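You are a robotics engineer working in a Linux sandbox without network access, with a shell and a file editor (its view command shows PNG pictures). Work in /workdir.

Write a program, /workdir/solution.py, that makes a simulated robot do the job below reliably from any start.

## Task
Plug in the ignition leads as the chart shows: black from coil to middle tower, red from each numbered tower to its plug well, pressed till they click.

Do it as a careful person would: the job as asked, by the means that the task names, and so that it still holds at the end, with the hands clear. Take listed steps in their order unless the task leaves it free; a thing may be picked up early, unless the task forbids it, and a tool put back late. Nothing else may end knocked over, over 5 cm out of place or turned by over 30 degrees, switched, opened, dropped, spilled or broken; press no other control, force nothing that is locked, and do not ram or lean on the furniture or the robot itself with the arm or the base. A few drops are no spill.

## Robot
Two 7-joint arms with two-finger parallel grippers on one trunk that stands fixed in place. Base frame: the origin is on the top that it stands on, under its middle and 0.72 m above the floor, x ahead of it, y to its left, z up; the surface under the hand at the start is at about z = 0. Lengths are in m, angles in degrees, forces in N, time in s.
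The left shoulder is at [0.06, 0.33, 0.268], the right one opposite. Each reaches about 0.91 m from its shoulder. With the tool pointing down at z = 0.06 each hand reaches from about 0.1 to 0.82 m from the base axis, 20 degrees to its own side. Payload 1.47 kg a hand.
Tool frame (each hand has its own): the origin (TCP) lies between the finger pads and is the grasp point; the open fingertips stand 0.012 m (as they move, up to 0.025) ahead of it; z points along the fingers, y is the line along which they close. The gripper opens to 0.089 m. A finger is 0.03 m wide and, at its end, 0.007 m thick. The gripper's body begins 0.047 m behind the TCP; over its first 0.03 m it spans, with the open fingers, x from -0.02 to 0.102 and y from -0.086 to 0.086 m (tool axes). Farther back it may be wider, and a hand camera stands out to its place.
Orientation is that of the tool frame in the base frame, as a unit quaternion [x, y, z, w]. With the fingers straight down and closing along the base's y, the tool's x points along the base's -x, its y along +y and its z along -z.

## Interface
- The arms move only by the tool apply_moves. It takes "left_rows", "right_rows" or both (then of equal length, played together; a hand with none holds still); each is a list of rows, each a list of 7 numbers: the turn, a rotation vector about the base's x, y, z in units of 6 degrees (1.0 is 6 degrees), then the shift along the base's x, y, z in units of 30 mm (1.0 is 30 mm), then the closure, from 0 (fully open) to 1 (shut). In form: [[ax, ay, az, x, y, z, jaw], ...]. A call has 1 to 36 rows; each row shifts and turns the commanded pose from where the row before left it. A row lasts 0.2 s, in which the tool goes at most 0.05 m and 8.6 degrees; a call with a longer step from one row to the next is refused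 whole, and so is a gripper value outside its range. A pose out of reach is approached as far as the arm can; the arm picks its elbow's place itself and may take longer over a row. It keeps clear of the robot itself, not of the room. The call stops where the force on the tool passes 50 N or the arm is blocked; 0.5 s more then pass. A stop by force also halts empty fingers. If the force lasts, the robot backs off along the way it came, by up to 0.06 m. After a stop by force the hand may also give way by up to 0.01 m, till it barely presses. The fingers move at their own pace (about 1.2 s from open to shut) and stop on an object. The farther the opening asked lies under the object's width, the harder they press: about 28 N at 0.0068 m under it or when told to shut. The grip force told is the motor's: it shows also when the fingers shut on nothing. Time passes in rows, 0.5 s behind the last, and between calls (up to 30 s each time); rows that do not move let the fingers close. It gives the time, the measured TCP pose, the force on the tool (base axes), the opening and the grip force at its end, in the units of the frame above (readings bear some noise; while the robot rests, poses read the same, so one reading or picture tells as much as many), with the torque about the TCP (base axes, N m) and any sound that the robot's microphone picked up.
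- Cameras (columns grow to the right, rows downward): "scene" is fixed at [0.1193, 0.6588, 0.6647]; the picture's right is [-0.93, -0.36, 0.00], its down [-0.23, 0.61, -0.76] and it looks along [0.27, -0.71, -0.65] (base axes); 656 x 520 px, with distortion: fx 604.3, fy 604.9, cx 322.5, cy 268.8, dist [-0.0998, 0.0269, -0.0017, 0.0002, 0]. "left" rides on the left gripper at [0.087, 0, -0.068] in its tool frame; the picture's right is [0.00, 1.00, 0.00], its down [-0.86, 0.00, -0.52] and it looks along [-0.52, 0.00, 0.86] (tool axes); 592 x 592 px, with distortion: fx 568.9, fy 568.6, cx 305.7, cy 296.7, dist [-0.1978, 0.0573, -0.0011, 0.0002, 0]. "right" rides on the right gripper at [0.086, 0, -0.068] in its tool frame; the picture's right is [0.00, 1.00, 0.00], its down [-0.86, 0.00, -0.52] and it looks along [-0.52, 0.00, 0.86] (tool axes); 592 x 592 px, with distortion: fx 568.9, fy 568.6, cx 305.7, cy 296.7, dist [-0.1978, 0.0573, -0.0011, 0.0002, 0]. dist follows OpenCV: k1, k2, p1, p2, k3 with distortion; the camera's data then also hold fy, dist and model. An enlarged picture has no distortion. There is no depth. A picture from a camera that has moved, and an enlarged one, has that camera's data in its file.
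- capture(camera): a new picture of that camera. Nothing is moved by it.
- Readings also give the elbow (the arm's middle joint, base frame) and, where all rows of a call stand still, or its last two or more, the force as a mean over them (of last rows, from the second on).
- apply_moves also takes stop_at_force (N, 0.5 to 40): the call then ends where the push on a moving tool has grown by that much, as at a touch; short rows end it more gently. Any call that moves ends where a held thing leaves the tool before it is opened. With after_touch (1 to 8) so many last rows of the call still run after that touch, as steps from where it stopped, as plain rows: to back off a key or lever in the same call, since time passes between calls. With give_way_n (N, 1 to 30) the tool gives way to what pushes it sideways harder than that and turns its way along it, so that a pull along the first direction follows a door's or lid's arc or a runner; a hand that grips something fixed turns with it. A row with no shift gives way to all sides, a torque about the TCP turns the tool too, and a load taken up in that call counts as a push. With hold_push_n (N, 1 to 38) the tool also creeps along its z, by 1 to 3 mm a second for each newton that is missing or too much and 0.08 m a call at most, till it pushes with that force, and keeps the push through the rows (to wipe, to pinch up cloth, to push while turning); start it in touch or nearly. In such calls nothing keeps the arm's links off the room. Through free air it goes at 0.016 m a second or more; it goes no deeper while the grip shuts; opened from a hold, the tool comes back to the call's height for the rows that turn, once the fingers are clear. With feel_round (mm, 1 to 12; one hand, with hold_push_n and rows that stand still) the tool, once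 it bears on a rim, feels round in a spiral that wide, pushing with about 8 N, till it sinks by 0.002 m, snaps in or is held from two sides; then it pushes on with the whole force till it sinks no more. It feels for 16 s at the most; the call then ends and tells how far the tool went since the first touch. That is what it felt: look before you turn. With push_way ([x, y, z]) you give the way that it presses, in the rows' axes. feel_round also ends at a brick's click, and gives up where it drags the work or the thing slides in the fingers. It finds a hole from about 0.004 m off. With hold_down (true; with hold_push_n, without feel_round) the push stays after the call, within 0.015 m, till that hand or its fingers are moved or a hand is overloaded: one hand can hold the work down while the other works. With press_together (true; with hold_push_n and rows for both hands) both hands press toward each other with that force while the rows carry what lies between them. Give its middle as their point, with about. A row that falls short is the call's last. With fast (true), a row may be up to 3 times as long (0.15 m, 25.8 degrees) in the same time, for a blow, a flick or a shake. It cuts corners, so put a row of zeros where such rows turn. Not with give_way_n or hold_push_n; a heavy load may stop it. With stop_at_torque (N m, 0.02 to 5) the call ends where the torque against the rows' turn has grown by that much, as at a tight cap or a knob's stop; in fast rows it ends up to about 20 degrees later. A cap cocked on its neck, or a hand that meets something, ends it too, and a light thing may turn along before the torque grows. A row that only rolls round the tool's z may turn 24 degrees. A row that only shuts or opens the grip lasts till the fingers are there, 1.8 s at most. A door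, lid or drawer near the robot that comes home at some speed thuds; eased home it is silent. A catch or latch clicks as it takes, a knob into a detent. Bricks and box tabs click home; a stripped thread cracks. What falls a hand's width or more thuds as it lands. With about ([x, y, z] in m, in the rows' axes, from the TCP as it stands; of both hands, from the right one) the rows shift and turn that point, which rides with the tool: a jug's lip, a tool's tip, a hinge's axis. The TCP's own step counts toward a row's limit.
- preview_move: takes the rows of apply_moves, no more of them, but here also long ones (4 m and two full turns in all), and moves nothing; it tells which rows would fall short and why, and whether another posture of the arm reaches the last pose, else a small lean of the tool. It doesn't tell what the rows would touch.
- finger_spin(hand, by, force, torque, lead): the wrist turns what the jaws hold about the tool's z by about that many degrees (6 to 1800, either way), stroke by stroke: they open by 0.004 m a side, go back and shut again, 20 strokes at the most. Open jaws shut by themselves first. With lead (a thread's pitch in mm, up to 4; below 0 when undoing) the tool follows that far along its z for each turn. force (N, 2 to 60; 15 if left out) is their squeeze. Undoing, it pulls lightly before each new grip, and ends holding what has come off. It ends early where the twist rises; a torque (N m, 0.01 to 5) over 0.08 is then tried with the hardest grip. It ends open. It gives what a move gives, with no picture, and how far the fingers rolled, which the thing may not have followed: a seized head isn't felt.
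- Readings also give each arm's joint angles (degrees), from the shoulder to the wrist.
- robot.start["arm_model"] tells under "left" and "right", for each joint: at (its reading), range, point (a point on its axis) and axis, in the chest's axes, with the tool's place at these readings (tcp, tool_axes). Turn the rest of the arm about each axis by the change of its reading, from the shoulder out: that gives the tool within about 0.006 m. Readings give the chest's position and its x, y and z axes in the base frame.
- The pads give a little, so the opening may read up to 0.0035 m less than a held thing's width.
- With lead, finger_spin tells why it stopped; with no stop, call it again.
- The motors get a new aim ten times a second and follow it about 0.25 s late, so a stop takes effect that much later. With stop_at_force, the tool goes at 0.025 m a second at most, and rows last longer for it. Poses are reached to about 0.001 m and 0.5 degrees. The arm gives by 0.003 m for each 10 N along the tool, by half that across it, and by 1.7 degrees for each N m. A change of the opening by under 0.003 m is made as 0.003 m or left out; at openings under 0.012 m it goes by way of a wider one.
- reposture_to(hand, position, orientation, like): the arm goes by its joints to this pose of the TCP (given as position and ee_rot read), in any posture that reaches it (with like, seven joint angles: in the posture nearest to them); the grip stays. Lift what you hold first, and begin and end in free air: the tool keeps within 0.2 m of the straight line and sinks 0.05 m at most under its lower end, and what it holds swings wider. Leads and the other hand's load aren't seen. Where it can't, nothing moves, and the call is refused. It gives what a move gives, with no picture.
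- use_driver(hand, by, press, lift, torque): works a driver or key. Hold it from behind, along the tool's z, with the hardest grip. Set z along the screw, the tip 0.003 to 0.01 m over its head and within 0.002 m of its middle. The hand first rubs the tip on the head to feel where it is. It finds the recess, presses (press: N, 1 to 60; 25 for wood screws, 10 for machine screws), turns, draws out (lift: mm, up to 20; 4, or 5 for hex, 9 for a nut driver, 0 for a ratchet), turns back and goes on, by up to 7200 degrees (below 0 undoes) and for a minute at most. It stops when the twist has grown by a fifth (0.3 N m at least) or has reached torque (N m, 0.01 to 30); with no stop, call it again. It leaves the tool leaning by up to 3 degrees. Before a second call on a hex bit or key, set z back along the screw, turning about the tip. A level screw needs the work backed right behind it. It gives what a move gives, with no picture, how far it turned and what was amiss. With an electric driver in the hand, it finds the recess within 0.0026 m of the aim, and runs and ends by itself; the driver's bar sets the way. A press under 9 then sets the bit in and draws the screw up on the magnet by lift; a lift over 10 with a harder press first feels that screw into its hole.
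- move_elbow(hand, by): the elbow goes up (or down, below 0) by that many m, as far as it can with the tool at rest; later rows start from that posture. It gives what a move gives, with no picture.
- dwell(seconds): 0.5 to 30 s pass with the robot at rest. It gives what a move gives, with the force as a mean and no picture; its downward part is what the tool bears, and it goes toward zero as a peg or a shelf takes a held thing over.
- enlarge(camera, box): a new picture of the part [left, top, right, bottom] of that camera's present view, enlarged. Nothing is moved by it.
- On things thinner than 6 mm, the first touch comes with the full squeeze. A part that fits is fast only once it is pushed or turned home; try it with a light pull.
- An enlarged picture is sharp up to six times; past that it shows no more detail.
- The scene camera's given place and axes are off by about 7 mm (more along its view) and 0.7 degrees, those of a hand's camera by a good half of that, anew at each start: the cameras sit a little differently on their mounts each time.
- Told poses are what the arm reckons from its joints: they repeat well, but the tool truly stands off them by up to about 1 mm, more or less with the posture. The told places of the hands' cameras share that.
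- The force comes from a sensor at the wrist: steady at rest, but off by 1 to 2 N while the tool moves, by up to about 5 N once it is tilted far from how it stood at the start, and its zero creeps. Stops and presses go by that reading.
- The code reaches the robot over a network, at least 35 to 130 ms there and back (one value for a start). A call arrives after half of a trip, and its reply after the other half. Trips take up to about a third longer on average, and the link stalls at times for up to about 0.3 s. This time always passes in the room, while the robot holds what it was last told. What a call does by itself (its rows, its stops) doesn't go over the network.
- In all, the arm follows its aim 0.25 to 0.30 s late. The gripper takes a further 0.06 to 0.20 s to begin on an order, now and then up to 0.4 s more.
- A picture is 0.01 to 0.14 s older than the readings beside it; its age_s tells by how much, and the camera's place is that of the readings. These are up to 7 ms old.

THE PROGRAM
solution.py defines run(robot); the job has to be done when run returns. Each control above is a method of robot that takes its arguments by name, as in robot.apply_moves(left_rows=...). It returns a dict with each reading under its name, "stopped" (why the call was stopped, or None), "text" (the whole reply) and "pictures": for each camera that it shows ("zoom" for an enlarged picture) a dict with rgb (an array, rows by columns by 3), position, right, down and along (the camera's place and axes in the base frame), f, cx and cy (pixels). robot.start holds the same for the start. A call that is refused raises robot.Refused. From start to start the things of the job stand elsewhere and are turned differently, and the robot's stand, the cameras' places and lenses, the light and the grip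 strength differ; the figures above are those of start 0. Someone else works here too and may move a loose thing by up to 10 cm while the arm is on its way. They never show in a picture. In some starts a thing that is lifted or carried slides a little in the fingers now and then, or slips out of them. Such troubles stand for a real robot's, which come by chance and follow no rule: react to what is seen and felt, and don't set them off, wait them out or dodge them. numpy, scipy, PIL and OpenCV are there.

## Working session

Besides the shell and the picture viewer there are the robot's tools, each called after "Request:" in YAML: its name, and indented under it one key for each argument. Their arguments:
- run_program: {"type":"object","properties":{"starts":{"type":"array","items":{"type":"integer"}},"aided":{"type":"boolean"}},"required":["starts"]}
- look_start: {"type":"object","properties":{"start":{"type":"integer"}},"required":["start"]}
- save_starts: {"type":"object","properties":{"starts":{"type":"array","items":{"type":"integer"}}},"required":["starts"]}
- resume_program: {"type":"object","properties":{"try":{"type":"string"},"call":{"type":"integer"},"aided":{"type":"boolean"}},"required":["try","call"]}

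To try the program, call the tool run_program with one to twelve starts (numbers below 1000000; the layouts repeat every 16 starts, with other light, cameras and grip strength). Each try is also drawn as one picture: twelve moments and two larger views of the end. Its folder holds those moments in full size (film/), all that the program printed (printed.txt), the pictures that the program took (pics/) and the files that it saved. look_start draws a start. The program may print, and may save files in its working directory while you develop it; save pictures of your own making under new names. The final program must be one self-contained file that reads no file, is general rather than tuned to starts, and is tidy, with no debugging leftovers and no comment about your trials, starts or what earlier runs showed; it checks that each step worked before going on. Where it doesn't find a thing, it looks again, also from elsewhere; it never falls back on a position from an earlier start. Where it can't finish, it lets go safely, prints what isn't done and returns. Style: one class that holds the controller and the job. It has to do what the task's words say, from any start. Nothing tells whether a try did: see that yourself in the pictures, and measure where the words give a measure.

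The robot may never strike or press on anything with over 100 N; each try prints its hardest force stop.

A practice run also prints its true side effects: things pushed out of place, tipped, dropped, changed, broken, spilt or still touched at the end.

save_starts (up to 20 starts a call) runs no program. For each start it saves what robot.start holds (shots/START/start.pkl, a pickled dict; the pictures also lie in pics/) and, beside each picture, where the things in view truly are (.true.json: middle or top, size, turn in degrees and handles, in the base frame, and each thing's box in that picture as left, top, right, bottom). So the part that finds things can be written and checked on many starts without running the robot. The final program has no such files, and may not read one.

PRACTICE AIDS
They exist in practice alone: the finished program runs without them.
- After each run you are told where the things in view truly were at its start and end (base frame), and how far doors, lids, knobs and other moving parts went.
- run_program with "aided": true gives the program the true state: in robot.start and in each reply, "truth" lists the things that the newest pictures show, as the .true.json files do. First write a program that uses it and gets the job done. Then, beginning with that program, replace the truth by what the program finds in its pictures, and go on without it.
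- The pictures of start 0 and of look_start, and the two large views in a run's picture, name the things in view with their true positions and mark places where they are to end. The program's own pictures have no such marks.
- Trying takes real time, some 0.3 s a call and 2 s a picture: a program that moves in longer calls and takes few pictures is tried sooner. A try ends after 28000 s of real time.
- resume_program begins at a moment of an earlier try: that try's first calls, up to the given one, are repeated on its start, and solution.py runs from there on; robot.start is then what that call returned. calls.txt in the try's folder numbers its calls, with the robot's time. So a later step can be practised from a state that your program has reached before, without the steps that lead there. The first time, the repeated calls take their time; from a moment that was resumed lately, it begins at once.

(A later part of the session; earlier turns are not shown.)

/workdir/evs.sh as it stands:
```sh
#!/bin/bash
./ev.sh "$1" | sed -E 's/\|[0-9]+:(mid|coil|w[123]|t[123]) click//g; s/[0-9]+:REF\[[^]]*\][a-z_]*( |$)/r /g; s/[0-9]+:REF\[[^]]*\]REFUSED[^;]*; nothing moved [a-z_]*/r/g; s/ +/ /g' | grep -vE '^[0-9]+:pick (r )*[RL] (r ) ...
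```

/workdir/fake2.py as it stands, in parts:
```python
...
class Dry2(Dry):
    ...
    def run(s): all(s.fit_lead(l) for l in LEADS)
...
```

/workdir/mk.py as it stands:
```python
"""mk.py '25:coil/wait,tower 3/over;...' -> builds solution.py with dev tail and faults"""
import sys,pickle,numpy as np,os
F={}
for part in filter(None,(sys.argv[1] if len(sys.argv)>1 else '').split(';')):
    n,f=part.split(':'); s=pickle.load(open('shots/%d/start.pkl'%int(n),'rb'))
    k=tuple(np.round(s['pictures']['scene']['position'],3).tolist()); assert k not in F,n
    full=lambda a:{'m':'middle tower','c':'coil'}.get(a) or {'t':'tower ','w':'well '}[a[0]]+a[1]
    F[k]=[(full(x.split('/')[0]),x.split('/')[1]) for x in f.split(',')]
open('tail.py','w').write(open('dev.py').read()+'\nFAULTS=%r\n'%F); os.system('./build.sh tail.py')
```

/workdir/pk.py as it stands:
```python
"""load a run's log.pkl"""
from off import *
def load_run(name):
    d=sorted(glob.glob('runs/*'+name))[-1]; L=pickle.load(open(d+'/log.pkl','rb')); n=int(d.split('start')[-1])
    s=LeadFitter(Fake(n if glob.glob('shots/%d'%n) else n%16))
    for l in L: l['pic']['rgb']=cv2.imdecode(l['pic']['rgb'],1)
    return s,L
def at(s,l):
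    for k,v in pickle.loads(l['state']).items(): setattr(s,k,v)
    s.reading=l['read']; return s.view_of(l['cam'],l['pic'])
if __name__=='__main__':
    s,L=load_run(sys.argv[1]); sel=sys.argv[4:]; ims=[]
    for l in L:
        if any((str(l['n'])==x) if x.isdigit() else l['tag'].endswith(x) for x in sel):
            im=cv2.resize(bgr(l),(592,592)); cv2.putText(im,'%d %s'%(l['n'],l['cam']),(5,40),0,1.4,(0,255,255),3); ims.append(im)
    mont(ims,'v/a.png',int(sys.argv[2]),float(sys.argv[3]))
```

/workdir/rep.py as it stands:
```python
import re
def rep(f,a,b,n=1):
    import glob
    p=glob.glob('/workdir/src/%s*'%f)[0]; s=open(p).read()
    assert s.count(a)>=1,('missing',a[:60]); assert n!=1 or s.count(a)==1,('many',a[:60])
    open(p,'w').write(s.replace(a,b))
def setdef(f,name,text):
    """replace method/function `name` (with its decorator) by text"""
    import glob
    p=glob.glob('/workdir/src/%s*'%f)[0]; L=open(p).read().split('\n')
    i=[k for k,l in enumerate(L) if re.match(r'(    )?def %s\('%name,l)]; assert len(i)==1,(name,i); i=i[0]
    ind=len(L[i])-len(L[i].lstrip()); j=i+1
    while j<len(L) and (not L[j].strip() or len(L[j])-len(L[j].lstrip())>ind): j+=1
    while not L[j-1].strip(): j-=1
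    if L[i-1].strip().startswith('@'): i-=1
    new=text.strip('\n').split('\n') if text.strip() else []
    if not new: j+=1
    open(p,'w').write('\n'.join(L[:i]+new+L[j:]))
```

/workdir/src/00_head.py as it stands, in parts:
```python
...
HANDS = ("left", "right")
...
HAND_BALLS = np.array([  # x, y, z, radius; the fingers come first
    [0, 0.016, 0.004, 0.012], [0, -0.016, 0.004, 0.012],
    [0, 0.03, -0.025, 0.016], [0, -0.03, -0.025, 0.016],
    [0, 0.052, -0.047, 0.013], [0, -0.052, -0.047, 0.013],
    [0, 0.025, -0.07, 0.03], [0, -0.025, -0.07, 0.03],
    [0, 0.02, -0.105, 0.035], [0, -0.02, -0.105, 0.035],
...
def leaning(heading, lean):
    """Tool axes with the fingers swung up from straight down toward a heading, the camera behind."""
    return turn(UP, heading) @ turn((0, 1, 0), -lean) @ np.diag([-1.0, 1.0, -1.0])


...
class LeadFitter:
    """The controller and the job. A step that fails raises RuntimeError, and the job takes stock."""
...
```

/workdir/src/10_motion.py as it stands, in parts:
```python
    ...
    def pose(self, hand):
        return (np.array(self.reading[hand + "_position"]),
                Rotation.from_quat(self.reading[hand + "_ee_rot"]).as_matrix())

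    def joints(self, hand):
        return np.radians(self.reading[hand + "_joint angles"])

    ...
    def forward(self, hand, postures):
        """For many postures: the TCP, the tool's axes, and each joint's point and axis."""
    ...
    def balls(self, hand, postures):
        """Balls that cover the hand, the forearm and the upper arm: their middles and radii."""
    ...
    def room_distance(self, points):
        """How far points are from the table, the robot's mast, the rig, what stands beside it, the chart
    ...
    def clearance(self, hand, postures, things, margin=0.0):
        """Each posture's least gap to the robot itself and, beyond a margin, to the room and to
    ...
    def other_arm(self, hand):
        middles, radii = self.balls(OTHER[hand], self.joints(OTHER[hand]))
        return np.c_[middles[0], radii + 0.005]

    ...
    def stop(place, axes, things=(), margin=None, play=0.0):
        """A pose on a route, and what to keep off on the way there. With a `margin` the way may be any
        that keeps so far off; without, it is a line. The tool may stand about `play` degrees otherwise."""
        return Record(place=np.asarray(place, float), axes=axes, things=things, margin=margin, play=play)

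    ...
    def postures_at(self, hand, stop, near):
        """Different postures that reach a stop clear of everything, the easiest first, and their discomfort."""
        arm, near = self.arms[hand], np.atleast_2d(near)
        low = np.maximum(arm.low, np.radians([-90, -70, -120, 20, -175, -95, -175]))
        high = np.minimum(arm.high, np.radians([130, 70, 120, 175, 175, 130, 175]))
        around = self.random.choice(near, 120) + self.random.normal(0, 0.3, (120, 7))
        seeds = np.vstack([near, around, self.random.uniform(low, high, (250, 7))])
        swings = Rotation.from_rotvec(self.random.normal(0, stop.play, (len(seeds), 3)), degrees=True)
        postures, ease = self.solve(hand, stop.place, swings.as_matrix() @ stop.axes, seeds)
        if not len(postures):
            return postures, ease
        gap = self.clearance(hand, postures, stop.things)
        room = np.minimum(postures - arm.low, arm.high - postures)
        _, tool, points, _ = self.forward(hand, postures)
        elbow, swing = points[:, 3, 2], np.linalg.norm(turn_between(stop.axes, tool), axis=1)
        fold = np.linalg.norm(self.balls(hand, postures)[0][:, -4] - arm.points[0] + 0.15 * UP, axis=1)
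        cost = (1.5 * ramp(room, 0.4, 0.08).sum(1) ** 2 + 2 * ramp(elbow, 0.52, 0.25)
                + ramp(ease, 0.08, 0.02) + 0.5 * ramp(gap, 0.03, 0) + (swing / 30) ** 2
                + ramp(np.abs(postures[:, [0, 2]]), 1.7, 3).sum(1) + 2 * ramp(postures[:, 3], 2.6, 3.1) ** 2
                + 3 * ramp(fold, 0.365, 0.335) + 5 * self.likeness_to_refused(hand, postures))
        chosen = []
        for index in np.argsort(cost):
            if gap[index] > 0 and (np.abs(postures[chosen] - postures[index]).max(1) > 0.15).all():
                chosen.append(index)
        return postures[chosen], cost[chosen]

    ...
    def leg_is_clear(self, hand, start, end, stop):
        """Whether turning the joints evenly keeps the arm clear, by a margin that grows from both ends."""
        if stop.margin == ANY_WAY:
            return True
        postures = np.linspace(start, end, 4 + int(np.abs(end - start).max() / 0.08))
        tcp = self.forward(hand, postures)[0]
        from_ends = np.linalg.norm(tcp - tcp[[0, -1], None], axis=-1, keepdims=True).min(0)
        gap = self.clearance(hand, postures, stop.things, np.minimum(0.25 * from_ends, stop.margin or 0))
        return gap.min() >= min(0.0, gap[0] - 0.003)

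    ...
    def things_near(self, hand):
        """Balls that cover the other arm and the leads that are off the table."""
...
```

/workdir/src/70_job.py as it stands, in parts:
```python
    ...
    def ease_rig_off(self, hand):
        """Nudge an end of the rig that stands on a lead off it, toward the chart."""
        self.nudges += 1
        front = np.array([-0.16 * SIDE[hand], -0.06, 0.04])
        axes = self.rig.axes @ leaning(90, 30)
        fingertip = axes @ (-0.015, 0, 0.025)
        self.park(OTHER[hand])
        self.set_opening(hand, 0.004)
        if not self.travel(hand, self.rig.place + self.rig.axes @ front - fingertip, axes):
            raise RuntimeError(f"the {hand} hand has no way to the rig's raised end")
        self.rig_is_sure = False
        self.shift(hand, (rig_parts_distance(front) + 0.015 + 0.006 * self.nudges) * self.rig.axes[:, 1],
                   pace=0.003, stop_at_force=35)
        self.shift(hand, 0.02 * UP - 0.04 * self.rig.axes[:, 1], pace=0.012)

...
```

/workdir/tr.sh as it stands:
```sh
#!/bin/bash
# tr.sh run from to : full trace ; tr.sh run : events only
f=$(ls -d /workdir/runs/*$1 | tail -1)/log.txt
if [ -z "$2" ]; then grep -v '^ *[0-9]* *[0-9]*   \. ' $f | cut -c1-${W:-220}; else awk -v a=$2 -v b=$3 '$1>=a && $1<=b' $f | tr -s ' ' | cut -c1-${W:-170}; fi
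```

Request:
run_program:
  starts: [400,401,402,403,404,405,406,408,409,410,412,413]
  aided: true

```text
start 400: the program ran to its end; ended at 698 s after 375 calls; force stops 0; side effects: none; picture: runs/026_start400/film.png
truly, at the start (base frame, m): coil lead middle [0.167, -0.025, 0.005]; short lead boot middle [0.175, 0.115, 0.009], turned 25.0 degrees; short lead boot middle [0.16, -0.164, 0.009], turned 175.0 degrees; spark plug lead middle [0.226, -0.054, 0.005]; short lead boot middle [0.24, 0.13, 0.009], turned 168.0 degrees; long lead boot middle [0.203, -0.246, 0.009], turned -14.0 degrees; spark plug lead middle [0.262, 0.067, 0.005]; short lead boot middle [0.265, 0.252, 0.009], turned 4.0 degrees; long lead boot middle [0.256, -0.126, 0.009], turned 179.0 degrees; spark plug lead middle [0.302, -0.007, 0.005]; short lead boot middle [0.31, 0.177, 0.009], turned -1.0 degrees; long lead boot middle [0.294, -0.2, 0.009], turned 180.0 degrees; ignition rig middle [0.42, 0.06, 0.046], turned -100.0 degrees; ignition chart middle [0.61, 0.009, 0.133], turned -95.0 degrees
truly, at the end (base frame, m): coil lead middle [0.453, 0.161, 0.176]; short lead boot middle [0.448, 0.218, 0.104], turned -49.0 degrees; short lead boot middle [0.432, 0.12, 0.102], turned -165.0 degrees; spark plug lead middle [0.409, 0.052, 0.18]; short lead boot middle [0.402, 0.127, 0.098], turned -53.0 degrees; long lead boot middle [0.411, 0.006, 0.063], turned 174.0 degrees; spark plug lead middle [0.419, 0.015, 0.179]; short lead boot middle [0.441, 0.093, 0.098], turned 18.0 degrees; long lead boot middle [0.403, -0.043, 0.063], turned 168.0 degrees; spark plug lead middle [0.426, 0.021, 0.162]; short lead boot middle [0.45, 0.144, 0.098], turned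 -43.0 degrees; long lead boot middle [0.394, -0.092, 0.063], turned 171.0 degrees; ignition rig middle [0.42, 0.06, 0.046], turned -100.0 degrees
All leads are plugged in.
plugged 8 real 1237 s

start 401: the program ran to its end; ended at 695 s after 379 calls; force stops 0; side effects: none; picture: runs/026_start401/film.png
truly, at the start (base frame, m): coil lead middle [0.193, 0.043, 0.005]; short lead boot middle [0.203, -0.097, 0.009], turned -178.0 degrees; spark plug lead middle [0.27, 0.118, 0.005]; short lead boot middle [0.287, 0.302, 0.009], turned 172.0 degrees; long lead boot middle [0.235, -0.071, 0.009], turned -14.0 degrees; spark plug lead middle [0.265, 0.058, 0.011]; long lead boot middle [0.325, -0.125, 0.009], turned -163.0 degrees; spark plug lead middle [0.339, 0.032, 0.005]; short lead boot middle [0.33, 0.217, 0.009], turned 4.0 degrees; long lead boot middle [0.348, -0.16, 0.009], turned -175.0 degrees; ignition rig middle [0.425, -0.013, 0.046], turned -86.0 degrees; ignition chart middle [0.609, 0.076, 0.133], turned -83.0 degrees; fuse box lid middle [0.361, -0.523, 0.03], turned -87.0 degrees
truly, at the end (base frame, m): coil lead middle [0.435, 0.093, 0.175]; short lead boot middle [0.415, 0.147, 0.104], turned -27.0 degrees; short lead boot middle [0.422, 0.048, 0.102], turned -155.0 degrees; spark plug lead middle [0.432, -0.051, 0.179]; short lead boot middle [0.437, 0.024, 0.098], turned 33.0 degrees; long lead boot middle [0.432, -0.118, 0.063], turned -168.0 degrees; spark plug lead middle [0.439, -0.047, 0.16]; short lead boot middle [0.434, 0.075, 0.098], turned 116.0 degrees; long lead boot middle [0.436, -0.168, 0.063], turned 49.0 degrees; spark plug lead middle [0.41, -0.018, 0.181]; short lead boot middle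 [0.391, 0.047, 0.098], turned -45.0 degrees; long lead boot middle [0.429, -0.068, 0.063], turned -101.0 degrees; ignition rig middle [0.425, -0.013, 0.046], turned -86.0 degrees
All leads are plugged in.
plugged 8 real 1199 s

start 402: the program ran to its end; ended at 683 s after 368 calls; force stops 0; side effects: none; picture: runs/026_start402/film.png
truly, at the start (base frame, m): coil lead middle [0.148, 0.037, 0.005]; short lead boot middle [0.171, 0.175, 0.009], turned 18.0 degrees; short lead boot middle [0.124, -0.1, 0.009], turned 168.0 degrees; spark plug lead middle [0.283, -0.16, 0.005]; short lead boot middle [0.267, 0.024, 0.009], turned 6.0 degrees; long lead boot middle [0.298, -0.353, 0.009], turned -173.0 degrees; spark plug lead middle [0.247, -0.021, 0.005]; short lead boot middle [0.25, 0.164, 0.009], turned 0.0 degrees; long lead boot middle [0.243, -0.214, 0.009], turned -179.0 degrees; spark plug lead middle [0.309, -0.073, 0.005]; short lead boot middle [0.294, 0.111, 0.009], turned 6.0 degrees; long lead boot middle [0.323, -0.265, 0.009], turned -174.0 degrees; ignition chart middle [0.593, -0.015, 0.133], turned -86.0 degrees; ignition rig middle [0.403, -0.043, 0.046], turned -90.0 degrees; fuse box lid middle [0.333, -0.585, 0.03], turned -86.0 degrees
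truly, at the end (base frame, m): coil lead middle [0.416, 0.064, 0.176]; short lead boot middle [0.404, 0.117, 0.104], turned -78.0 degrees; short lead boot middle [0.404, 0.018, 0.102], turned -123.0 degrees; spark plug lead middle [0.414, -0.079, 0.162]; short lead boot middle [0.418, 0.044, 0.098], turned 0.0 degrees; long lead boot middle [0.402, -0.198, 0.063], turned -117.0 degrees; spark plug lead middle [0.408, -0.087, 0.179]; short lead boot middle [0.417, -0.008, 0.098], turned 37.0 degrees; long lead boot middle [0.402, -0.149, 0.063], turned -171.0 degrees; spark plug lead middle [0.39, -0.051, 0.181]; short lead boot middle [0.373, 0.019, 0.098], turned -31.0 degrees; long lead boot middle [0.402, -0.099, 0.063], turned -140.0 degrees; ignition rig middle [0.403, -0.043, 0.046], turned -90.0 degrees
All leads are plugged in.
plugged 8 real 1274 s

start 403: the program ran to its end; ended at 754 s after 409 calls; force stops 0; side effects: none; picture: runs/026_start403/film.png
truly, at the start (base frame, m): coil lead middle [0.148, 0.074, 0.005]; short lead boot middle [0.134, 0.213, 0.009], turned 21.0 degrees; short lead boot middle [0.162, -0.064, 0.009], turned -176.0 degrees; spark plug lead middle [0.2, 0.028, 0.005]; short lead boot middle [0.217, 0.211, 0.009], turned -4.0 degrees; long lead boot middle [0.182, -0.164, 0.009], turned 177.0 degrees; spark plug lead middle [0.261, 0.126, 0.005]; short lead boot middle [0.274, 0.31, 0.009], turned -3.0 degrees; long lead boot middle [0.246, -0.067, 0.009], turned 178.0 degrees; spark plug lead middle [0.317, 0.006, 0.005]; short lead boot middle [0.327, 0.19, 0.009], turned -2.0 degrees; long lead boot middle [0.306, -0.187, 0.009], turned 179.0 degrees; ignition rig middle [0.415, 0.022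, 0.046], turned -92.0 degrees; ignition chart middle [0.597, 0.042, 0.133], turned -91.0 degrees; fuse box lid middle [0.297, -0.496, 0.03], turned -91.0 degrees
truly, at the end (base frame, m): coil lead middle [0.431, 0.127, 0.176]; short lead boot middle [0.42, 0.182, 0.104], turned -23.0 degrees; short lead boot middle [0.417, 0.083, 0.102], turned -162.0 degrees; spark plug lead middle [0.418, -0.023, 0.179]; short lead boot middle [0.43, 0.057, 0.098], turned 30.0 degrees; long lead boot middle [0.412, -0.084, 0.063], turned -174.0 degrees; spark plug lead middle [0.425, -0.015, 0.162]; short lead boot middle [0.432, 0.109, 0.098], turned -24.0 degrees; long lead boot middle [0.41, -0.133, 0.063], turned -126.0 degrees; spark plug lead middle [0.401, 0.012, 0.18]; short lead boot middle [0.387, 0.084, 0.098], turned -58.0 degrees; long lead boot middle [0.413, -0.034, 0.063], turned -177.0 degrees; ignition rig middle [0.415, 0.022, 0.046], turned -92.0 degrees
Setback: the right hand has no hold on its boot.
Setback: the boot is not where it was seen.
All leads are plugged in.
plugged 8 real 1222 s

start 404: the program ran to its end; ended at 747 s after 392 calls; force stops 0; side effects: none; picture: runs/026_start404/film.png
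truly, at the start (base frame, m): coil lead middle [0.11, -0.068, 0.005]; short lead boot middle [0.091, 0.07, 0.009], turned 36.0 degrees; short lead boot middle [0.128, -0.206, 0.009], turned -174.0 degrees; spark plug lead middle [0.193, -0.061, 0.005]; short lead boot middle [0.217, 0.122, 0.009], turned -6.0 degrees; long lead boot middle [0.168, -0.252, 0.009], turned 174.0 degrees; spark plug lead middle [0.235, -0.146, 0.005]; short lead boot middle [0.257, 0.037, 0.009], turned -6.0 degrees; long lead boot middle [0.211, -0.337, 0.009], turned 175.0 degrees; spark plug lead middle [0.299, -0.027, 0.005]; short lead boot middle [0.338, 0.154, 0.009], turned -11.0 degrees; long lead boot middle [0.257, -0.215, 0.009], turned 170.0 degrees; ignition chart middle [0.573, -0.152, 0.133], turned -98.0 degrees; ignition rig middle [0.381, -0.147, 0.046], turned -95.0 degrees; main fuse middle [0.098, -0.583, 0.006], turned -98.0 degrees
truly, at the end (base frame, m): coil lead middle [0.401, -0.04, 0.176]; short lead boot middle [0.394, 0.013, 0.104], turned -69.0 degrees; short lead boot middle [0.387, -0.086, 0.102], turned -110.0 degrees; spark plug lead middle [0.367, -0.154, 0.181]; short lead boot middle [0.356, -0.082, 0.098], turned -35.0 degrees; long lead boot middle [0.376, -0.202, 0.063], turned -167.0 degrees; spark plug lead middle [0.389, -0.182, 0.162]; short lead boot middle [0.402, -0.061, 0.098], turned -34.0 degrees; long lead boot middle [0.368, -0.301, 0.063], turned -129.0 degrees; spark plug lead middle [0.381, -0.192, 0.179]; short lead boot middle [0.398, -0.112, 0.098], turned 32.0 degrees; long lead boot middle [0.372, -0.252, 0.063], turned 159.0 degrees; ignition rig middle [0.381, -0.147, 0.046], turned -95.0 degrees; ignition chart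 middle [0.573, -0.152, 0.133], turned -98.0 degrees
All leads are plugged in.
plugged 8 real 1315 s

start 405: the program ran to its end; ended at 679 s after 382 calls; force stops 0; side effects: none; picture: runs/026_start405/film.png
truly, at the start (base frame, m): coil lead middle [0.199, 0.078, 0.005]; short lead boot middle [0.198, 0.218, 0.009], turned 9.0 degrees; short lead boot middle [0.201, -0.061, 0.009], turned 178.0 degrees; spark plug lead middle [0.223, -0.014, 0.005]; short lead boot middle [0.27, 0.165, 0.009], turned 5.0 degrees; long lead boot middle [0.17, -0.199, 0.009], turned 168.0 degrees; spark plug lead middle [0.272, 0.067, 0.005]; short lead boot middle [0.301, 0.249, 0.009], turned 172.0 degrees; long lead boot middle [0.218, -0.118, 0.009], turned -22.0 degrees; spark plug lead middle [0.316, -0.038, 0.005]; short lead boot middle [0.378, 0.136, 0.009], turned -9.0 degrees; long lead boot middle [0.243, -0.216, 0.009], turned -31.0 degrees; ignition rig middle [0.452, -0.039, 0.046], turned -95.0 degrees; ignition chart middle [0.629, 0.017, 0.133], turned -94.0 degrees
truly, at the end (base frame, m): coil lead middle [0.472, 0.068, 0.177]; short lead boot middle [0.465, 0.121, 0.104], turned -37.0 degrees; short lead boot middle [0.458, 0.022, 0.102], turned -108.0 degrees; spark plug lead middle [0.438, -0.047, 0.181]; short lead boot middle [0.427, 0.025, 0.098], turned -50.0 degrees; long lead boot middle [0.447, -0.094, 0.063], turned -147.0 degrees; spark plug lead middle [0.46, -0.076, 0.162]; short lead boot middle [0.473, 0.047, 0.098], turned -33.0 degrees; long lead boot middle [0.439, -0.193, 0.063], turned -147.0 degrees; spark plug lead middle [0.454, -0.083, 0.179]; short lead boot middle [0.469, -0.004, 0.098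], turned 34.0 degrees; long lead boot middle [0.443, -0.144, 0.063], turned -176.0 degrees; ignition rig middle [0.452, -0.039, 0.046], turned -95.0 degrees
All leads are plugged in.
plugged 8 real 1157 s

start 406: the program ran to its end; ended at 732 s after 387 calls; force stops 0; side effects: none; picture: runs/026_start406/film.png
truly, at the start (base frame, m): coil lead middle [0.279, 0.097, 0.032]; short lead boot middle [0.153, 0.149, 0.009], turned 45.0 degrees; short lead boot middle [0.397, 0.046, 0.083], turned -177.0 degrees; spark plug lead middle [0.176, -0.047, 0.01]; short lead boot middle [0.126, 0.13, 0.008], turned -167.0 degrees; long lead boot middle [0.259, -0.22, 0.009], turned 28.0 degrees; spark plug lead middle [0.274, -0.029, 0.005]; short lead boot middle [0.243, 0.153, 0.009], turned 11.0 degrees; long lead boot middle [0.306, -0.219, 0.009], turned -168.0 degrees; spark plug lead middle [0.323, -0.02, 0.005]; short lead boot middle [0.29, 0.161, 0.009], turned 11.0 degrees; long lead boot middle [0.356, -0.211, 0.009], turned -168.0 degrees; ignition rig middle [0.414, 0.023, 0.046], turned -85.0 degrees; ignition chart middle [0.598, 0.057, 0.133], turned -81.0 degrees
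truly, at the end (base frame, m): coil lead middle [0.418, 0.129, 0.175]; short lead boot middle [0.401, 0.183, 0.104], turned -42.0 degrees; short lead boot middle [0.41, 0.084, 0.102], turned -162.0 degrees; spark plug lead middle [0.398, 0.019, 0.182]; short lead boot middle [0.379, 0.082, 0.098], turned -99.0 degrees; long lead boot middle [0.418, -0.032, 0.063], turned -86.0 degrees; spark plug lead middle [0.421, -0.021, 0.179]; short lead boot middle [0.425, 0.06, 0.098], turned 42.0 degrees; long lead boot middle [0.422, -0.082, 0.063], turned 168.0 degrees; spark plug lead middle [0.428, -0.014, 0.162]; short lead boot middle [0.421, 0.111, 0.098], turned -24.0 degrees; long lead boot middle [0.427, -0.131, 0.063], turned -170.0 degrees; ignition rig middle [0.414, 0.023, 0.046], turned -85.0 degrees
All leads are plugged in.
plugged 8 real 1271 s

start 408: the program ran to its end; ended at 712 s after 363 calls; force stops 0; side effects: none; picture: runs/026_start408/film.png
truly, at the start (base frame, m): coil lead middle [0.171, 0.1, 0.005]; short lead boot middle [0.195, 0.237, 0.009], turned -1.0 degrees; short lead boot middle [0.147, -0.038, 0.009], turned 168.0 degrees; spark plug lead middle [0.226, -0.108, 0.005]; short lead boot middle [0.187, 0.073, 0.009], turned -177.0 degrees; long lead boot middle [0.256, -0.298, 0.009], turned 6.0 degrees; spark plug lead middle [0.222, -0.043, 0.008]; short lead boot middle [0.254, 0.139, 0.008], turned -10.0 degrees; long lead boot middle [0.173, -0.23, 0.009], turned 166.0 degrees; spark plug lead middle [0.293, 0.073, 0.005]; short lead boot middle [0.312, 0.256, 0.009], turned -4.0 degrees; long lead boot middle [0.272, -0.119, 0.009], turned 176.0 degrees; ignition rig middle [0.395, 0.01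, 0.046], turned -97.0 degrees; ignition chart middle [0.575, -0.071, 0.133], turned -94.0 degrees
truly, at the end (base frame, m): coil lead middle [0.422, 0.115, 0.176]; short lead boot middle [0.416, 0.17, 0.104], turned -66.0 degrees; short lead boot middle [0.404, 0.071, 0.102], turned -132.0 degrees; spark plug lead middle [0.385, 0.005, 0.18]; short lead boot middle [0.374, 0.076, 0.098], turned 16.0 degrees; long lead boot middle [0.388, -0.044, 0.063], turned -175.0 degrees; spark plug lead middle [0.391, -0.027, 0.179]; short lead boot middle [0.414, 0.044, 0.098], turned 134.0 degrees; long lead boot middle [0.382, -0.094, 0.063], turned 50.0 degrees; spark plug lead middle [0.401, -0.026, 0.162]; short lead boot middle [0.421, 0.095, 0.098], turned -14.0 degrees; long lead boot middle [0.376, -0.143, 0.063], turned -124.0 degrees; ignition rig middle [0.395, 0.01, 0.046], turned -97.0 degrees
All leads are plugged in.
plugged 8 real 1264 s

start 409: the program ran to its end; ended at 739 s after 400 calls; force stops 1, the hardest at 50 N; side effects: none; picture: runs/026_start409/film.png
truly, at the start (base frame, m): coil lead middle [0.181, -0.042, 0.005]; short lead boot middle [0.159, 0.096, 0.009], turned 19.0 degrees; short lead boot middle [0.204, -0.18, 0.009], turned -173.0 degrees; spark plug lead middle [0.378, -0.129, 0.005]; short lead boot middle [0.328, 0.049, 0.008], turned 18.0 degrees; long lead boot middle [0.418, -0.318, 0.008], turned -169.0 degrees; spark plug lead middle [0.269, 0.046, 0.005]; short lead boot middle [0.258, 0.23, 0.009], turned 5.0 degrees; long lead boot middle [0.28, -0.147, 0.009], turned -174.0 degrees; spark plug lead middle [0.344, 0.106, 0.011]; short lead boot middle [0.39, 0.283, 0.009], turned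 -13.0 degrees; long lead boot middle [0.253, -0.06, 0.01], turned 164.0 degrees; ignition rig middle [0.45, -0.04, 0.049], turned -81.0 degrees; ignition chart middle [0.607, 0.031, 0.133], turned -81.0 degrees; fuse box lid middle [0.399, -0.559, 0.03], turned -81.0 degrees; main fuse middle [0.278, -0.532, 0.006], turned -81.0 degrees
truly, at the end (base frame, m): coil lead middle [0.458, 0.071, 0.175]; short lead boot middle [0.437, 0.122, 0.104], turned -48.0 degrees; short lead boot middle [0.45, 0.024, 0.102], turned -119.0 degrees; spark plug lead middle [0.445, -0.047, 0.18]; short lead boot middle [0.419, 0.021, 0.098], turned -16.0 degrees; long lead boot middle [0.463, -0.092, 0.063], turned -156.0 degrees; spark plug lead middle [0.466, -0.08, 0.179]; short lead boot middle [0.466, 0.0, 0.098], turned 46.0 degrees; long lead boot middle [0.469, -0.142, 0.063], turned -169.0 degrees; spark plug lead middle [0.472, -0.072, 0.161]; short lead boot middle [0.46, 0.051, 0.098], turned 34.0 degrees; long lead boot middle [0.476, -0.191, 0.063], turned 169.0 degrees; ignition rig middle [0.457, -0.037, 0.046], turned -83.0 degrees
All leads are plugged in.
plugged 8 real 1292 s

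start 410: the program ran to its end; ended at 641 s after 376 calls; force stops 0; side effects: none; picture: runs/026_start410/film.png
truly, at the start (base frame, m): coil lead middle [0.149, -0.04, 0.005]; short lead boot middle [0.109, 0.094, 0.009], turned 45.0 degrees; short lead boot middle [0.188, -0.173, 0.009], turned -166.0 degrees; spark plug lead middle [0.21, 0.021, 0.005]; short lead boot middle [0.157, 0.197, 0.009], turned 18.0 degrees; long lead boot middle [0.265, -0.165, 0.009], turned -162.0 degrees; spark plug lead middle [0.28, -0.06, 0.005]; short lead boot middle [0.258, 0.123, 0.009], turned 8.0 degrees; long lead boot middle [0.302, -0.252, 0.009], turned -171.0 degrees; spark plug lead middle [0.326, -0.076, 0.005]; short lead boot middle [0.307, 0.107, 0.009], turned 7.0 degrees; long lead boot middle [0.346, -0.268, 0.009], turned -172.0 degrees; ignition rig middle [0.423, 0.022, 0.046], turned -75.0 degrees; ignition chart middle [0.615, 0.021, 0.133], turned -80.0 degrees; fuse box lid middle [0.418, -0.573, 0.03], turned -80.0 degrees; main fuse middle [0.297, -0.549, 0.006], turned -80.0 degrees
truly, at the end (base frame, m): coil lead middle [0.405, 0.129, 0.177]; short lead boot middle [0.38, 0.177, 0.104], turned -54.0 degrees; short lead boot middle [0.407, 0.082, 0.102], turned -87.0 degrees; spark plug lead middle [0.439, -0.019, 0.179]; short lead boot middle [0.427, 0.061, 0.098], turned 51.0 degrees; long lead boot middle [0.45, -0.079, 0.063], turned -155.0 degrees; spark plug lead middle [0.442, -0.009, 0.162]; short lead boot middle [0.413, 0.111, 0.098], turned -13.0 degrees; long lead boot middle [0.463, -0.127, 0.063], turned -119.0 degrees; spark plug lead middle [0.413, 0.01, 0.18]; short lead boot middle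 [0.377, 0.074, 0.098], turned -19.0 degrees; long lead boot middle [0.437, -0.031, 0.063], turned -162.0 degrees; ignition rig middle [0.423, 0.022, 0.046], turned -75.0 degrees
All leads are plugged in.
plugged 8 real 1071 s

start 412: the program ran to its end; ended at 673 s after 379 calls; force stops 0; side effects: none; picture: runs/026_start412/film.png
truly, at the start (base frame, m): coil lead middle [0.169, 0.176, 0.005]; short lead boot middle [0.155, 0.315, 0.009], turned 34.0 degrees; spark plug lead middle [0.236, 0.148, 0.005]; short lead boot middle [0.221, 0.332, 0.009], turned 6.0 degrees; long lead boot middle [0.251, -0.044, 0.009], turned -173.0 degrees; spark plug lead middle [0.288, 0.045, 0.005]; short lead boot middle [0.277, 0.229, 0.009], turned 5.0 degrees; long lead boot middle [0.299, -0.148, 0.009], turned -175.0 degrees; spark plug lead middle [0.316, 0.176, 0.005]; short lead boot middle [0.306, 0.361, 0.009], turned 4.0 degrees; long lead boot middle [0.326, -0.016, 0.009], turned -175.0 degrees; ignition rig middle [0.424, 0.085, 0.046], turned -84.0 degrees; ignition chart middle [0.603, 0.169, 0.133], turned -82.0 degrees
truly, at the end (base frame, m): coil lead middle [0.425, 0.192, 0.176]; short lead boot middle [0.407, 0.245, 0.104], turned -51.0 degrees; short lead boot middle [0.419, 0.146, 0.102], turned -122.0 degrees; spark plug lead middle [0.435, 0.042, 0.179]; short lead boot middle [0.435, 0.122, 0.098], turned 37.0 degrees; long lead boot middle [0.436, -0.019, 0.063], turned -156.0 degrees; spark plug lead middle [0.439, 0.051, 0.162]; short lead boot middle [0.429, 0.174, 0.098], turned -26.0 degrees; long lead boot middle [0.441, -0.069, 0.063], turned -133.0 degrees; spark plug lead middle [0.414, 0.076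, 0.18]; short lead boot middle [0.388, 0.144, 0.098], turned 5.0 degrees; long lead boot middle [0.43, 0.03, 0.063], turned -163.0 degrees; ignition rig middle [0.424, 0.085, 0.046], turned -84.0 degrees
All leads are plugged in.
plugged 8 real 1219 s

start 413: the program ran to its end; ended at 720 s after 384 calls; force stops 1, the hardest at 69 N; side effects: none; picture: runs/026_start413/film.png
truly, at the start (base frame, m): coil lead middle [0.175, 0.016, 0.005]; short lead boot middle [0.153, 0.154, 0.009], turned 38.0 degrees; short lead boot middle [0.198, -0.121, 0.009], turned -173.0 degrees; spark plug lead middle [0.236, 0.09, 0.005]; short lead boot middle [0.211, 0.272, 0.009], turned 9.0 degrees; long lead boot middle [0.262, -0.102, 0.009], turned -170.0 degrees; spark plug lead middle [0.273, 0.104, 0.005]; short lead boot middle [0.242, 0.286, 0.009], turned 11.0 degrees; long lead boot middle [0.304, -0.086, 0.009], turned -169.0 degrees; spark plug lead middle [0.323, 0.068, 0.005]; short lead boot middle [0.287, 0.248, 0.009], turned 13.0 degrees; long lead boot middle [0.361, -0.122, 0.009], turned -167.0 degrees; ignition rig middle [0.41, 0.143, 0.046], turned -78.0 degrees; ignition chart middle [0.6, 0.142, 0.133], turned -83.0 degrees
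truly, at the end (base frame, m): coil lead middle [0.401, 0.25, 0.176]; short lead boot middle [0.378, 0.301, 0.104], turned -47.0 degrees; short lead boot middle [0.399, 0.204, 0.102], turned -109.0 degrees; spark plug lead middle [0.429, 0.111, 0.162]; short lead boot middle [0.407, 0.232, 0.098], turned -16.0 degrees; long lead boot middle [0.442, -0.008, 0.063], turned -128.0 degrees; spark plug lead middle [0.425, 0.101, 0.179]; short lead boot middle [0.417, 0.182, 0.098], turned 51.0 degrees; long lead boot middle [0.432, 0.04, 0.063], turned -156.0 degrees; spark plug lead middle [0.401, 0.132, 0.181]; short lead boot middle [0.368, 0.198, 0.098], turned 0.0 degrees; long lead boot middle [0.422, 0.089, 0.063], turned -157.0 degrees; ignition rig middle [0.411, 0.143, 0.046], turned -78.0 degrees
Setback: the right arm did not get to its place.
All leads are plugged in.
plugged 8 real 1283 s
```

```bash
cd /workdir && W=330 ./evs.sh '026*' | grep -v find_rig; grep -n "force on the tool passed\|TROUBLE" runs/026_start4{09,13}/log.txt | cut -c1-300
```

```text
== 026_start400
189:pick L R |228:w2 grip[-2.3, -0.7, 3.0]/-0.8 click 
277:pick L R |317:w1 feel click <360 > check_sockets>
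== 026_start401
193:pick L R |230:w2 feel click 
274:pick L (0,0,-18) R |337:t1 grip[-0.4, 4.7, -0.3]/3.3 click <363 > check_sockets>
== 026_start402
95:pick R L (30,0,0) 
176:pick R L r <213 right ['carry'] ["right hand out of reach, approached as far as the arm can: row 4 (row 4: the arm would meet the robot's bod> r <214 right ['carry'] ["right hand out of reach, approached as far as the arm can: row 1 (row 1: the arm would meet the robot's bod> r 
264:pick L R (30,0,0) <351 > check_sockets>
== 026_start403
23:pick R <38 right ['carry'] ['heard: thud', 'stopped (right hand): the held thing left the tool; the commanded pose is now the measured o> <41 TROUBLE the right hand has no hold on its boot take_hanging/carry> 
41:pick spot_rig off None L R <73 TROUBLE the boot is not where it was seen take_hanging/take> R |96:mid grip[-0.3, -0.8, -0.5]/-6.8 click 
221:pick L R |261:w2 feel click r 
308:pick R (0,0,4) L <394 > check_sockets>
== 026_start404
193:pick R L |241:w2 <247 right ['press'] ['stopped in row 4 (left hand): the arm was blocked (arm near the other arm); the commanded pose is now the m> click r 
289:pick L R (30,0,0) <377 > check_sockets>
== 026_start405
22:pick L R |60:mid feel click |82:coil ERR[-0.7 0.9 2.4] click 
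189:pick R L r r r |234:w2 feel click 
278:pick L R (30,0,0) <365 > check_sockets>
== 026_start406
282:pick R L r <371 > check_sockets>
== 026_start408
21:pick L R |59:mid grip[-1.1, 0.4, 0.5]/-8.4 click 
97:pick R L (30,0,0) 
183:pick L R |221:w2 feel click r 
269:pick R L (30,0,0) |307:w1 feel click <349 > check_sockets>
== 026_start409
300:pick L (0,0,-4) R <381 > check_sockets>
== 026_start410
23:pick R L |87:coil feel click 
276:pick R L <361 > check_sockets>
== 026_start412
101:pick R L |165:t3 grip[0.4, -0.5, 6.0]/-1.5 click 
185:pick R L |227:w2 grip[0.8, -0.3, 1.7]/6.4 click 
274:pick R L <365 > check_sockets>
== 026_start413
279:pick R (0,0,4) L r <343 right ['park'] ['stopped (right hand): the force on the tool passed its limit at 69 N (the readings are from after the stop);> <343 TROUBLE the right arm did not get to its place plug/bring_to_socket/park> <369 > check_sockets>
runs/026_start409/log.txt:22: 26    54 NOTE left ['ease_rig_off'] ['stopped in row 18 (left hand): the force on the tool passed its limit at 50 N (the readings are from after the stop); the commanded pose is now the measured one']
runs/026_start413/log.txt:462:343   661 NOTE right ['park'] ['stopped (right hand): the force on the tool passed its limit at 69 N (the readings are from after the stop); the commanded pose is now the measured one']
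runs/026_start413/log.txt:463:343   661 TROUBLE the right arm did not get to its place plug/bring_to_socket/park
```

```bash
cd /workdir && ./tr.sh 026_start413 336 350; ./tr.sh 026_start409 20 30; ./tr.sh 026_start404 236 256 | cut -c1-200; sed -n 343,346p runs/026_start413/calls.txt | cut -c1-300; ls runs/026_start413/film
```

```text
336 650 . apply right [402.3 82.5 90.1] F [ 1. -1.4 15.3] w 16.9/17.2 [116 43 -52 119 134 -8 103] ['press']
336 650 NOTE right ['press'] ['heard: snap']
337 651 . apply right [402.2 82.5 90. ] F [ 0.2 -2.1 18.5] w 16.9/17.2 [116 43 -52 119 135 -8 103] ['press']
338 653 . apply right [402.2 82.3 90.1] F [ 1.3 -1.3 9.1] w 16.9/17.2 [116 43 -52 119 134 -8 103] ['press']
339 655 . apply right [402.1 82.3 90.1] F [ 2.9 -0.1 3.3] w 16.9/17.2 [116 43 -52 119 134 -8 103] ['press']
339 655 < press True
340 655 seat well 1 tip 0.0 []
340 655 < press_home True
341 656 . apply right [402. 82.3 90. ] F [ 0.8 -1.9 0.4] w 16.9/21.6 [117 43 -53 119 134 -7 103] ['let_go']
342 658 . apply right [358.9 63.9 107.4] F [ 0.4 -2. 0.5] w 16.9/21.6 [128 38 -58 126 136 -11 103] ['let_go']
342 658 > plug left
343 661 . repos right [402.7 66.4 107.8] F [-2.3 -2.3 0.3] w 16.9/22.1 [113 30 -52 126 124 -4 97] ['park']
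343 661 NOTE right ['park'] ['stopped (right hand): the force on the tool passed its limit at 69 N (the readings are from after the stop); the commanded pose is now the m
343 661 TROUBLE the right arm did not get to its place plug/bring_to_socket/park
343 661 > plug left
344 665 . repos right [363.6 43.2 319.7] F [ 0.8 -2.7 0. ] w 16.9/21.6 [ 83 1 -5 120 113 -51 70] ['park']
345 667 . repos right [539.3 -68.8 443.8] F [ 0.2 -2.8 0.8] w 16.9/21.6 [ 43 -20 -15 127 52 20 63] ['park']
346 669 . repos right [ 299.1 -450.2 299.9] F [-0.1 0. -0.3] w 16.9/21.6 [ 8 -42 -29 135 -10 89 57] ['park']
347 671 . repos left [297.8 206.6 184.5] F [ 0.1 -0.3 -0.2] w 16.9/21.6 [ -16 -35 20 155 -142 -41 -59] ['carry']
348 673 . repos left [304.8 196.9 162.6] F [-0.8 0.3 -0.3] w 16.9/21.6 [ -23 -48 43 157 -138 -35 -22] ['carry']
349 675 . repos left [311.3 187.3 141.3] F [-0.2 -0.2 -0.2] w 16.9/21.6 [ -21 -56 67 156 -149 -26 32] ['carry']
350 677 . apply left [351. 195.5 140.9] F [ 0.1 -0.2 -0.7] w 16.9/21.6 [ -30 -49 67 153 -150 -19 27] ['bring_to_socket']
 20 34 . repos right [ 450.8 -167.3 175.7] F [0.1 0.4 0. ] w 88.9/88.9 [ 32 -12 -13 142 13 40 125] ['look_at']
 21 34 fit_rig (array([450.9, -39.7, 1.9]), np.float64(-81.2)) {'left': array([ -0.1, -0.4, 1. , -13.2, 9.7, -2.2]), 'right': array([-0.1, 0.1, 2.9, -4.4, 9.8, -1. ])}
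 21 34 > ease_rig_off left
 22 40 . repos right [ 299.4 -450.3 300.3] F [0.2 0.2 0.2] w 88.9/88.9 [ 5 -41 -27 135 -9 88 56] ['park']
 23 42 . apply left [299.8 449.8 300.5] F [-0.1 -0.5 -0.1] w 3.4/88.9 [ 2 -40 -25 135 -7 88 54] ['ease_rig_off']
 24 48 . repos left [301.8 97.5 299.7] F [ 0.1 -0.5 0.4] w 3.4/88.9 [ 58 -41 1 147 -28 64 -93] ['ease_rig_off']
 25 49 . repos left [341.1 105.2 57.4] F [-0.1 -1.3 0.8] w 3.4/88.9 [ 73 -4 -29 157 -76 27 -58] ['ease_rig_off']
 26 54 . apply left [385. 113.7 55.2] F [-0.1 -0.8 0.4] w 4.2/88.9 [ 68 1 -32 153 -76 21 -63] ['ease_rig_off']
 26 54 NOTE left ['ease_rig_off'] ['stopped in row 18 (left hand): the force on the tool passed its limit at 50 N (the readings are from after the stop); the commanded po
 27 55 . apply left [344.9 107.5 74.9] F [ 0. -0.8 0.2] w 4.2/88.9 [ 71 -9 -28 158 -71 29 -65] ['ease_rig_off']
 27 55 > find_rig
 28 58 . repos left [251.6 170.1 397.8] F [ 0.1 -0.9 0.7] w 4.2/88.9 [ 65 -60 1 140 -27 86 64] ['survey']
 29 60 . apply left [251.7 170. 397.7] F [-0.2 -0.9 0.5] w 88.9/88.9 [ 65 -60 1 140 -27 86 64] ['survey']
236 465 . repos right [ 300.4 -192.6 210.6] F [ 0.1 -0.3 -0.4] w 16.6/16.6 [ 45 -34 15 156 146 -37 67] ['carry']
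237 467 . repos left [284.5 -92.7 206.6] F [-0.3 2.4 0.4] w 16.6/16.6 [ 34 6 18 115 -155 -32 -47] ['carry']
238 469 . repos right [ 305.7 -206. 184.6] F [ 0.3 -0.7 -0.5] w 16.6/16.6 [ 31 -23 30 153 144 -40 91] ['carry']
239 470 . repos right [ 310.2 -218.5 158.1] F [ 0.2 -0.6 -0.7] w 16.6/16.6 [ 13 -28 47 159 147 -29 97] ['carry']
240 472 . repos right [ 315.9 -231.4 131.9] F [ 0. -0.6 -0.7] w 16.6/16.6 [-16 -30 85 160 142 -26 124] ['carry']
241 474 . apply right [ 353. -244.6 132.2] F [ 0. -0.2 -0.7] w 16.6/16.6 [-27 -30 86 159 136 -21 122] ['bring_to_socket']
241 474 > aim right well 2
243 474 held [0.61, 0.63, 0.61] err(ax,lat,deep) [-40.2 -48.9 15.7] ang [-0.2 3.3]
244 475 . apply right [ 353.4 -245.4 131.9] F [-0.1 -0.3 -0.9] w 16.6/16.6 [-28 -32 88 159 136 -19 123] ['aim']
244 475 aim grip [ 0.8 -0.5 1.1] piv 1.4 rig [ 380.9 -146.5 -0. ] -94.8 ([0.381, -0.147, 0.046], -95.0)
245 478 . apply right [ 353.2 -245.1 118.4] F [ 0. -0.2 -0.8] w 16.6/16.6 [-32 -35 94 160 138 -16 125] ['enter']
245 478 < enter None
245 478 > press_home right well 2
246 480 . apply right [ 353.1 -245.4 114.1] F [ 0.2 -0.1 -0.8] w 16.6/16.6 [-33 -36 96 160 138 -15 125] ['press']
247 481 . apply right [ 353.3 -245.1 112.7] F [-0.4 -0.3 -0.6] w 16.6/16.6 [-34 -37 96 160 138 -15 125] ['press']
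247 481 NOTE right ['press'] ['stopped in row 4 (left hand): the arm was blocked (arm near the other arm); the commanded pose is now the measured one']
248 483 . apply right [ 353.1 -244.9 109.8] F [-0.1 -0.2 3.3] w 16.6/16.6 [-34 -38 98 160 139 -14 126] ['press']
249 485 . apply right [ 352.9 -244.8 105.2] F [ 0.1 -0.4 4.3] w 16.6/16.6 [-36 -39 99 160 140 -13 126] ['press']
250 487 . apply right [ 353.4 -244.8 102. ] F [ 0.4 -0.5 11.7] w 16.6/16.6 [-36 -39 100 160 140 -12 126] ['press']
251 488 . apply right [ 353.1 -244.8 100.9] F [-1.2 0. 16.9] w 16.6/16.6 [-37 -40 101 160 140 -12 126] ['press']
252 490 . apply right [ 353. -244.8 97.5] F [-0.8 0.5 14.6] w 16.6/16.6 [-38 -40 102 160 141 -11 127] ['press']
253 491 . apply right [ 353.2 -244.8 94.4] F [-0.9 0.9 16. ] w 16.6/16.6 [-38 -41 103 160 141 -11 127] ['press']
254 493 . apply right [ 352.8 -245. 91. ] F [ 1.8 -0.1 14. ] w 16.6/16.6 [-38 -42 104 160 142 -9 127] ['press']
254 493 NOTE right ['press'] ['heard: snap']
255 494 . apply right [ 352.8 -244.7 90.6] F [-2. -0.1 21.2] w 16.6/16.6 [-39 -42 104 160 142 -10 127] ['press']
256 496 . apply right [ 352.9 -244.7 90.9] F [ 2.6 -0.8 8.5] w 16.6/16.6 [-39 -41 104 159 141 -10 127] ['press']
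343 660.6 s reposture_to
344 664.7 s reposture_to
345 666.9 s reposture_to
346 669.1 s reposture_to
00_0s.png
01_23s.png
02_53s.png
03_103s.png
04_144s.png
05_179s.png
06_224s.png
07_280s.png
08_347s.png
09_487s.png
10_609s.png
11_720s.png
```

```bash
cd /workdir && cat > t_413.py <<'E'
from pk import *
s,L=load_run('026_start413'); l=[l for l in L if l['n']==340][0]; at(s,l); s.first_rig=s.rig
q0=np.radians([128,38,-58,126,136,-11,103]); q1=np.radians([113,30,-52,126,124,-4,97])
(p,),(R,)=s.forward('right',q0)[:2]
s.reading=dict(s.reading); s.reading.update({'right_position':p,'right_ee_rot':Rotation.from_matrix(R).as_quat(),'right_joint angles':np.degrees(q0)})
s.held['right']=None; s.plugged.add('well 1'); print(p,np.degrees(s.joints('left')),s.pose('left')[0])
T=s.things_near('right'); Q=q0+np.linspace(0,2,9)[:,None]*(q1-q0)
if __name__=='__main__':
    print('all',s.clearance('right',Q,T)*1000); print('arm',s.clearance('right',Q,s.other_arm('right'))*1000); print('leads',s.clearance('right',Q,T[22:])*1000); print('room',s.clearance('right',Q,())*1000)
    print(s.forward('right',Q)[0])
E
python3 t_413.py
```

```text
[0.36 0.06 0.11] [  -5.8  -25.4   -5.3  153.1 -140.4  -50.1  -99.8] [0.29 0.22 0.21]
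all [-59.   -40.87 -21.93  -3.06  -9.42 -20.36 -16.6  -13.07 -11.87]
arm [-59.   -40.87 -21.93  -3.06  15.55  33.83  38.65  43.89  50.44]
leads [-59.   -40.87 -21.93  -3.06  -9.42 -20.36 -16.6  -13.07 -11.87]
room [-59.   -40.87 -21.93  -3.06  15.55  33.83  38.65  43.89  50.44]
[[0.36 0.06 0.11]
 [0.37 0.06 0.11]
 [0.38 0.06 0.1 ]
 [0.4  0.06 0.11]
 [0.41 0.06 0.11]
 [0.42 0.06 0.11]
 [0.43 0.05 0.11]
 [0.45 0.05 0.12]
 [0.46 0.05 0.13]]
```

```bash
cd /workdir && python3 - <<'E'
from rep import *
setdef('10','clearance','''
    def clearances(self, hand, postures, things, margin=0.0):
        """For each posture, the least gaps of the hand and of the arm: to the robot itself and, beyond a
        margin, to the room and to `things` (balls)."""
        middles, radii = self.balls(hand, postures)
        gaps = [self.room_distance(middles) - radii - margin]
        for side in HANDS:
            offset = middles[:, :-4] - self.arms[side].points[0]
            offset[..., 2] = np.maximum(offset[..., 2], 0)
            gaps.append(np.linalg.norm(offset, axis=-1) - 0.064 - radii[:-4])
        if len(things):
            square = ((middles ** 2).sum(-1)[..., None] - 2 * middles @ things[:, :3].T
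                      + (things[:, :3] ** 2).sum(-1))
            gaps.append((np.sqrt(np.abs(square)) - things[:, 3]).min(-1) - radii - margin)
        parts = [part for gap in gaps for part in np.hsplit(gap, [len(HAND_BALLS)])]
        camera_to_forearm = np.linalg.norm(middles[:, -6:-2] - middles[:, 11:12], axis=-1) - 0.075
        return np.column_stack([part.min(1) for part in (*parts, camera_to_forearm)])
''')
rep('10','gap = self.clearance(hand, postures, stop.things)\n','gap = self.clearances(hand, postures, stop.things).min(1)\n')
rep('10','''        gap = self.clearance(hand, postures, stop.things, np.minimum(0.25 * from_ends, stop.margin or 0))
        return gap.min() >= min(0.0, gap[0] - 0.003)''','''        gaps = self.clearances(hand, postures, stop.things, np.minimum(0.25 * from_ends, stop.margin or 0))
        return (gaps >= np.minimum(gaps[0] - 0.003, 0)).all()''')
rep('70','pace=0.003, stop_at_force=35','pace=0.002, stop_at_force=35')
E
python3 mk.py; cat > t_gap0.py <<'E'
from fake2 import *
def plan_travel(s,h,*a):
    g=s.clearances(h,s.joints(h),s.things_near(h))[0]; r=LeadFitter.plan_travel(s,h,*a)
    if g.min()<0: s.notes.append('<%d%s %s %s>'%(len(s.plugged),h[0],{i:int(x*1000) for i,x in enumerate(g) if x<0},r and len(r.legs)))
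    return r
Dry2.plan_travel=plan_travel
def one(k):
    s=Dry2(k%16); s.seats={}; s.random=np.random.default_rng(k)
    with contextlib.redirect_stdout(io.StringIO()): s.run()
    return '%d %d %s'%(k,len(s.plugged),''.join(n for n in s.notes if n[0]=='<'))
for o in Pool(2).imap(one,eval(sys.argv[1])): print(o,flush=True)
E
cat > t_413b.py <<'E'
from t_413 import *
for k in range(4):
    r=s.plan_travel('right',np.array([0.3,-0.45,0.3]),leaning(110,10)); print(r and [(s.forward('right',q)[0][0].round(2),np.degrees(q).round()) for st,q in r.legs])
E
python3 t_413b.py; timeout 500 python3 t_gap0.py '[0,4,8,13]'
```

```text
1522 solution.py
[0.36 0.06 0.11] [  -5.8  -25.4   -5.3  153.1 -140.4  -50.1  -99.8] [0.29 0.22 0.21]
[(array([0.31, 0.04, 0.32]), array([ 96.,   8., -26.,  97., 152., -61.,  65.])), (array([ 0.3 , -0.45,  0.3 ]), array([  6., -41., -27., 135.,  -9.,  88.,  56.]))]
[(array([0.31, 0.04, 0.32]), array([103.,  11., -30.,  97., 146., -64.,  75.])), (array([ 0.3 , -0.45,  0.3 ]), array([  2., -40., -25., 135.,  -8.,  88.,  54.]))]
[(array([0.31, 0.04, 0.32]), array([ 88.,  -6.,  -7., 121., 126., -48.,  78.])), (array([ 0.3 , -0.45,  0.3 ]), array([  7., -41., -28., 135., -10.,  89.,  57.]))]
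[(array([0.31, 0.04, 0.32]), array([ 98.,  -7., -18., 119., 128., -48.,  84.])), (array([ 0.3 , -0.45,  0.3 ]), array([ -3., -38., -21., 135.,  -5.,  88.,  51.]))]
0 8 
4 8 <the right hand did not get down to the b><5r {7: -1} 3>
8 8 
13 8 
```

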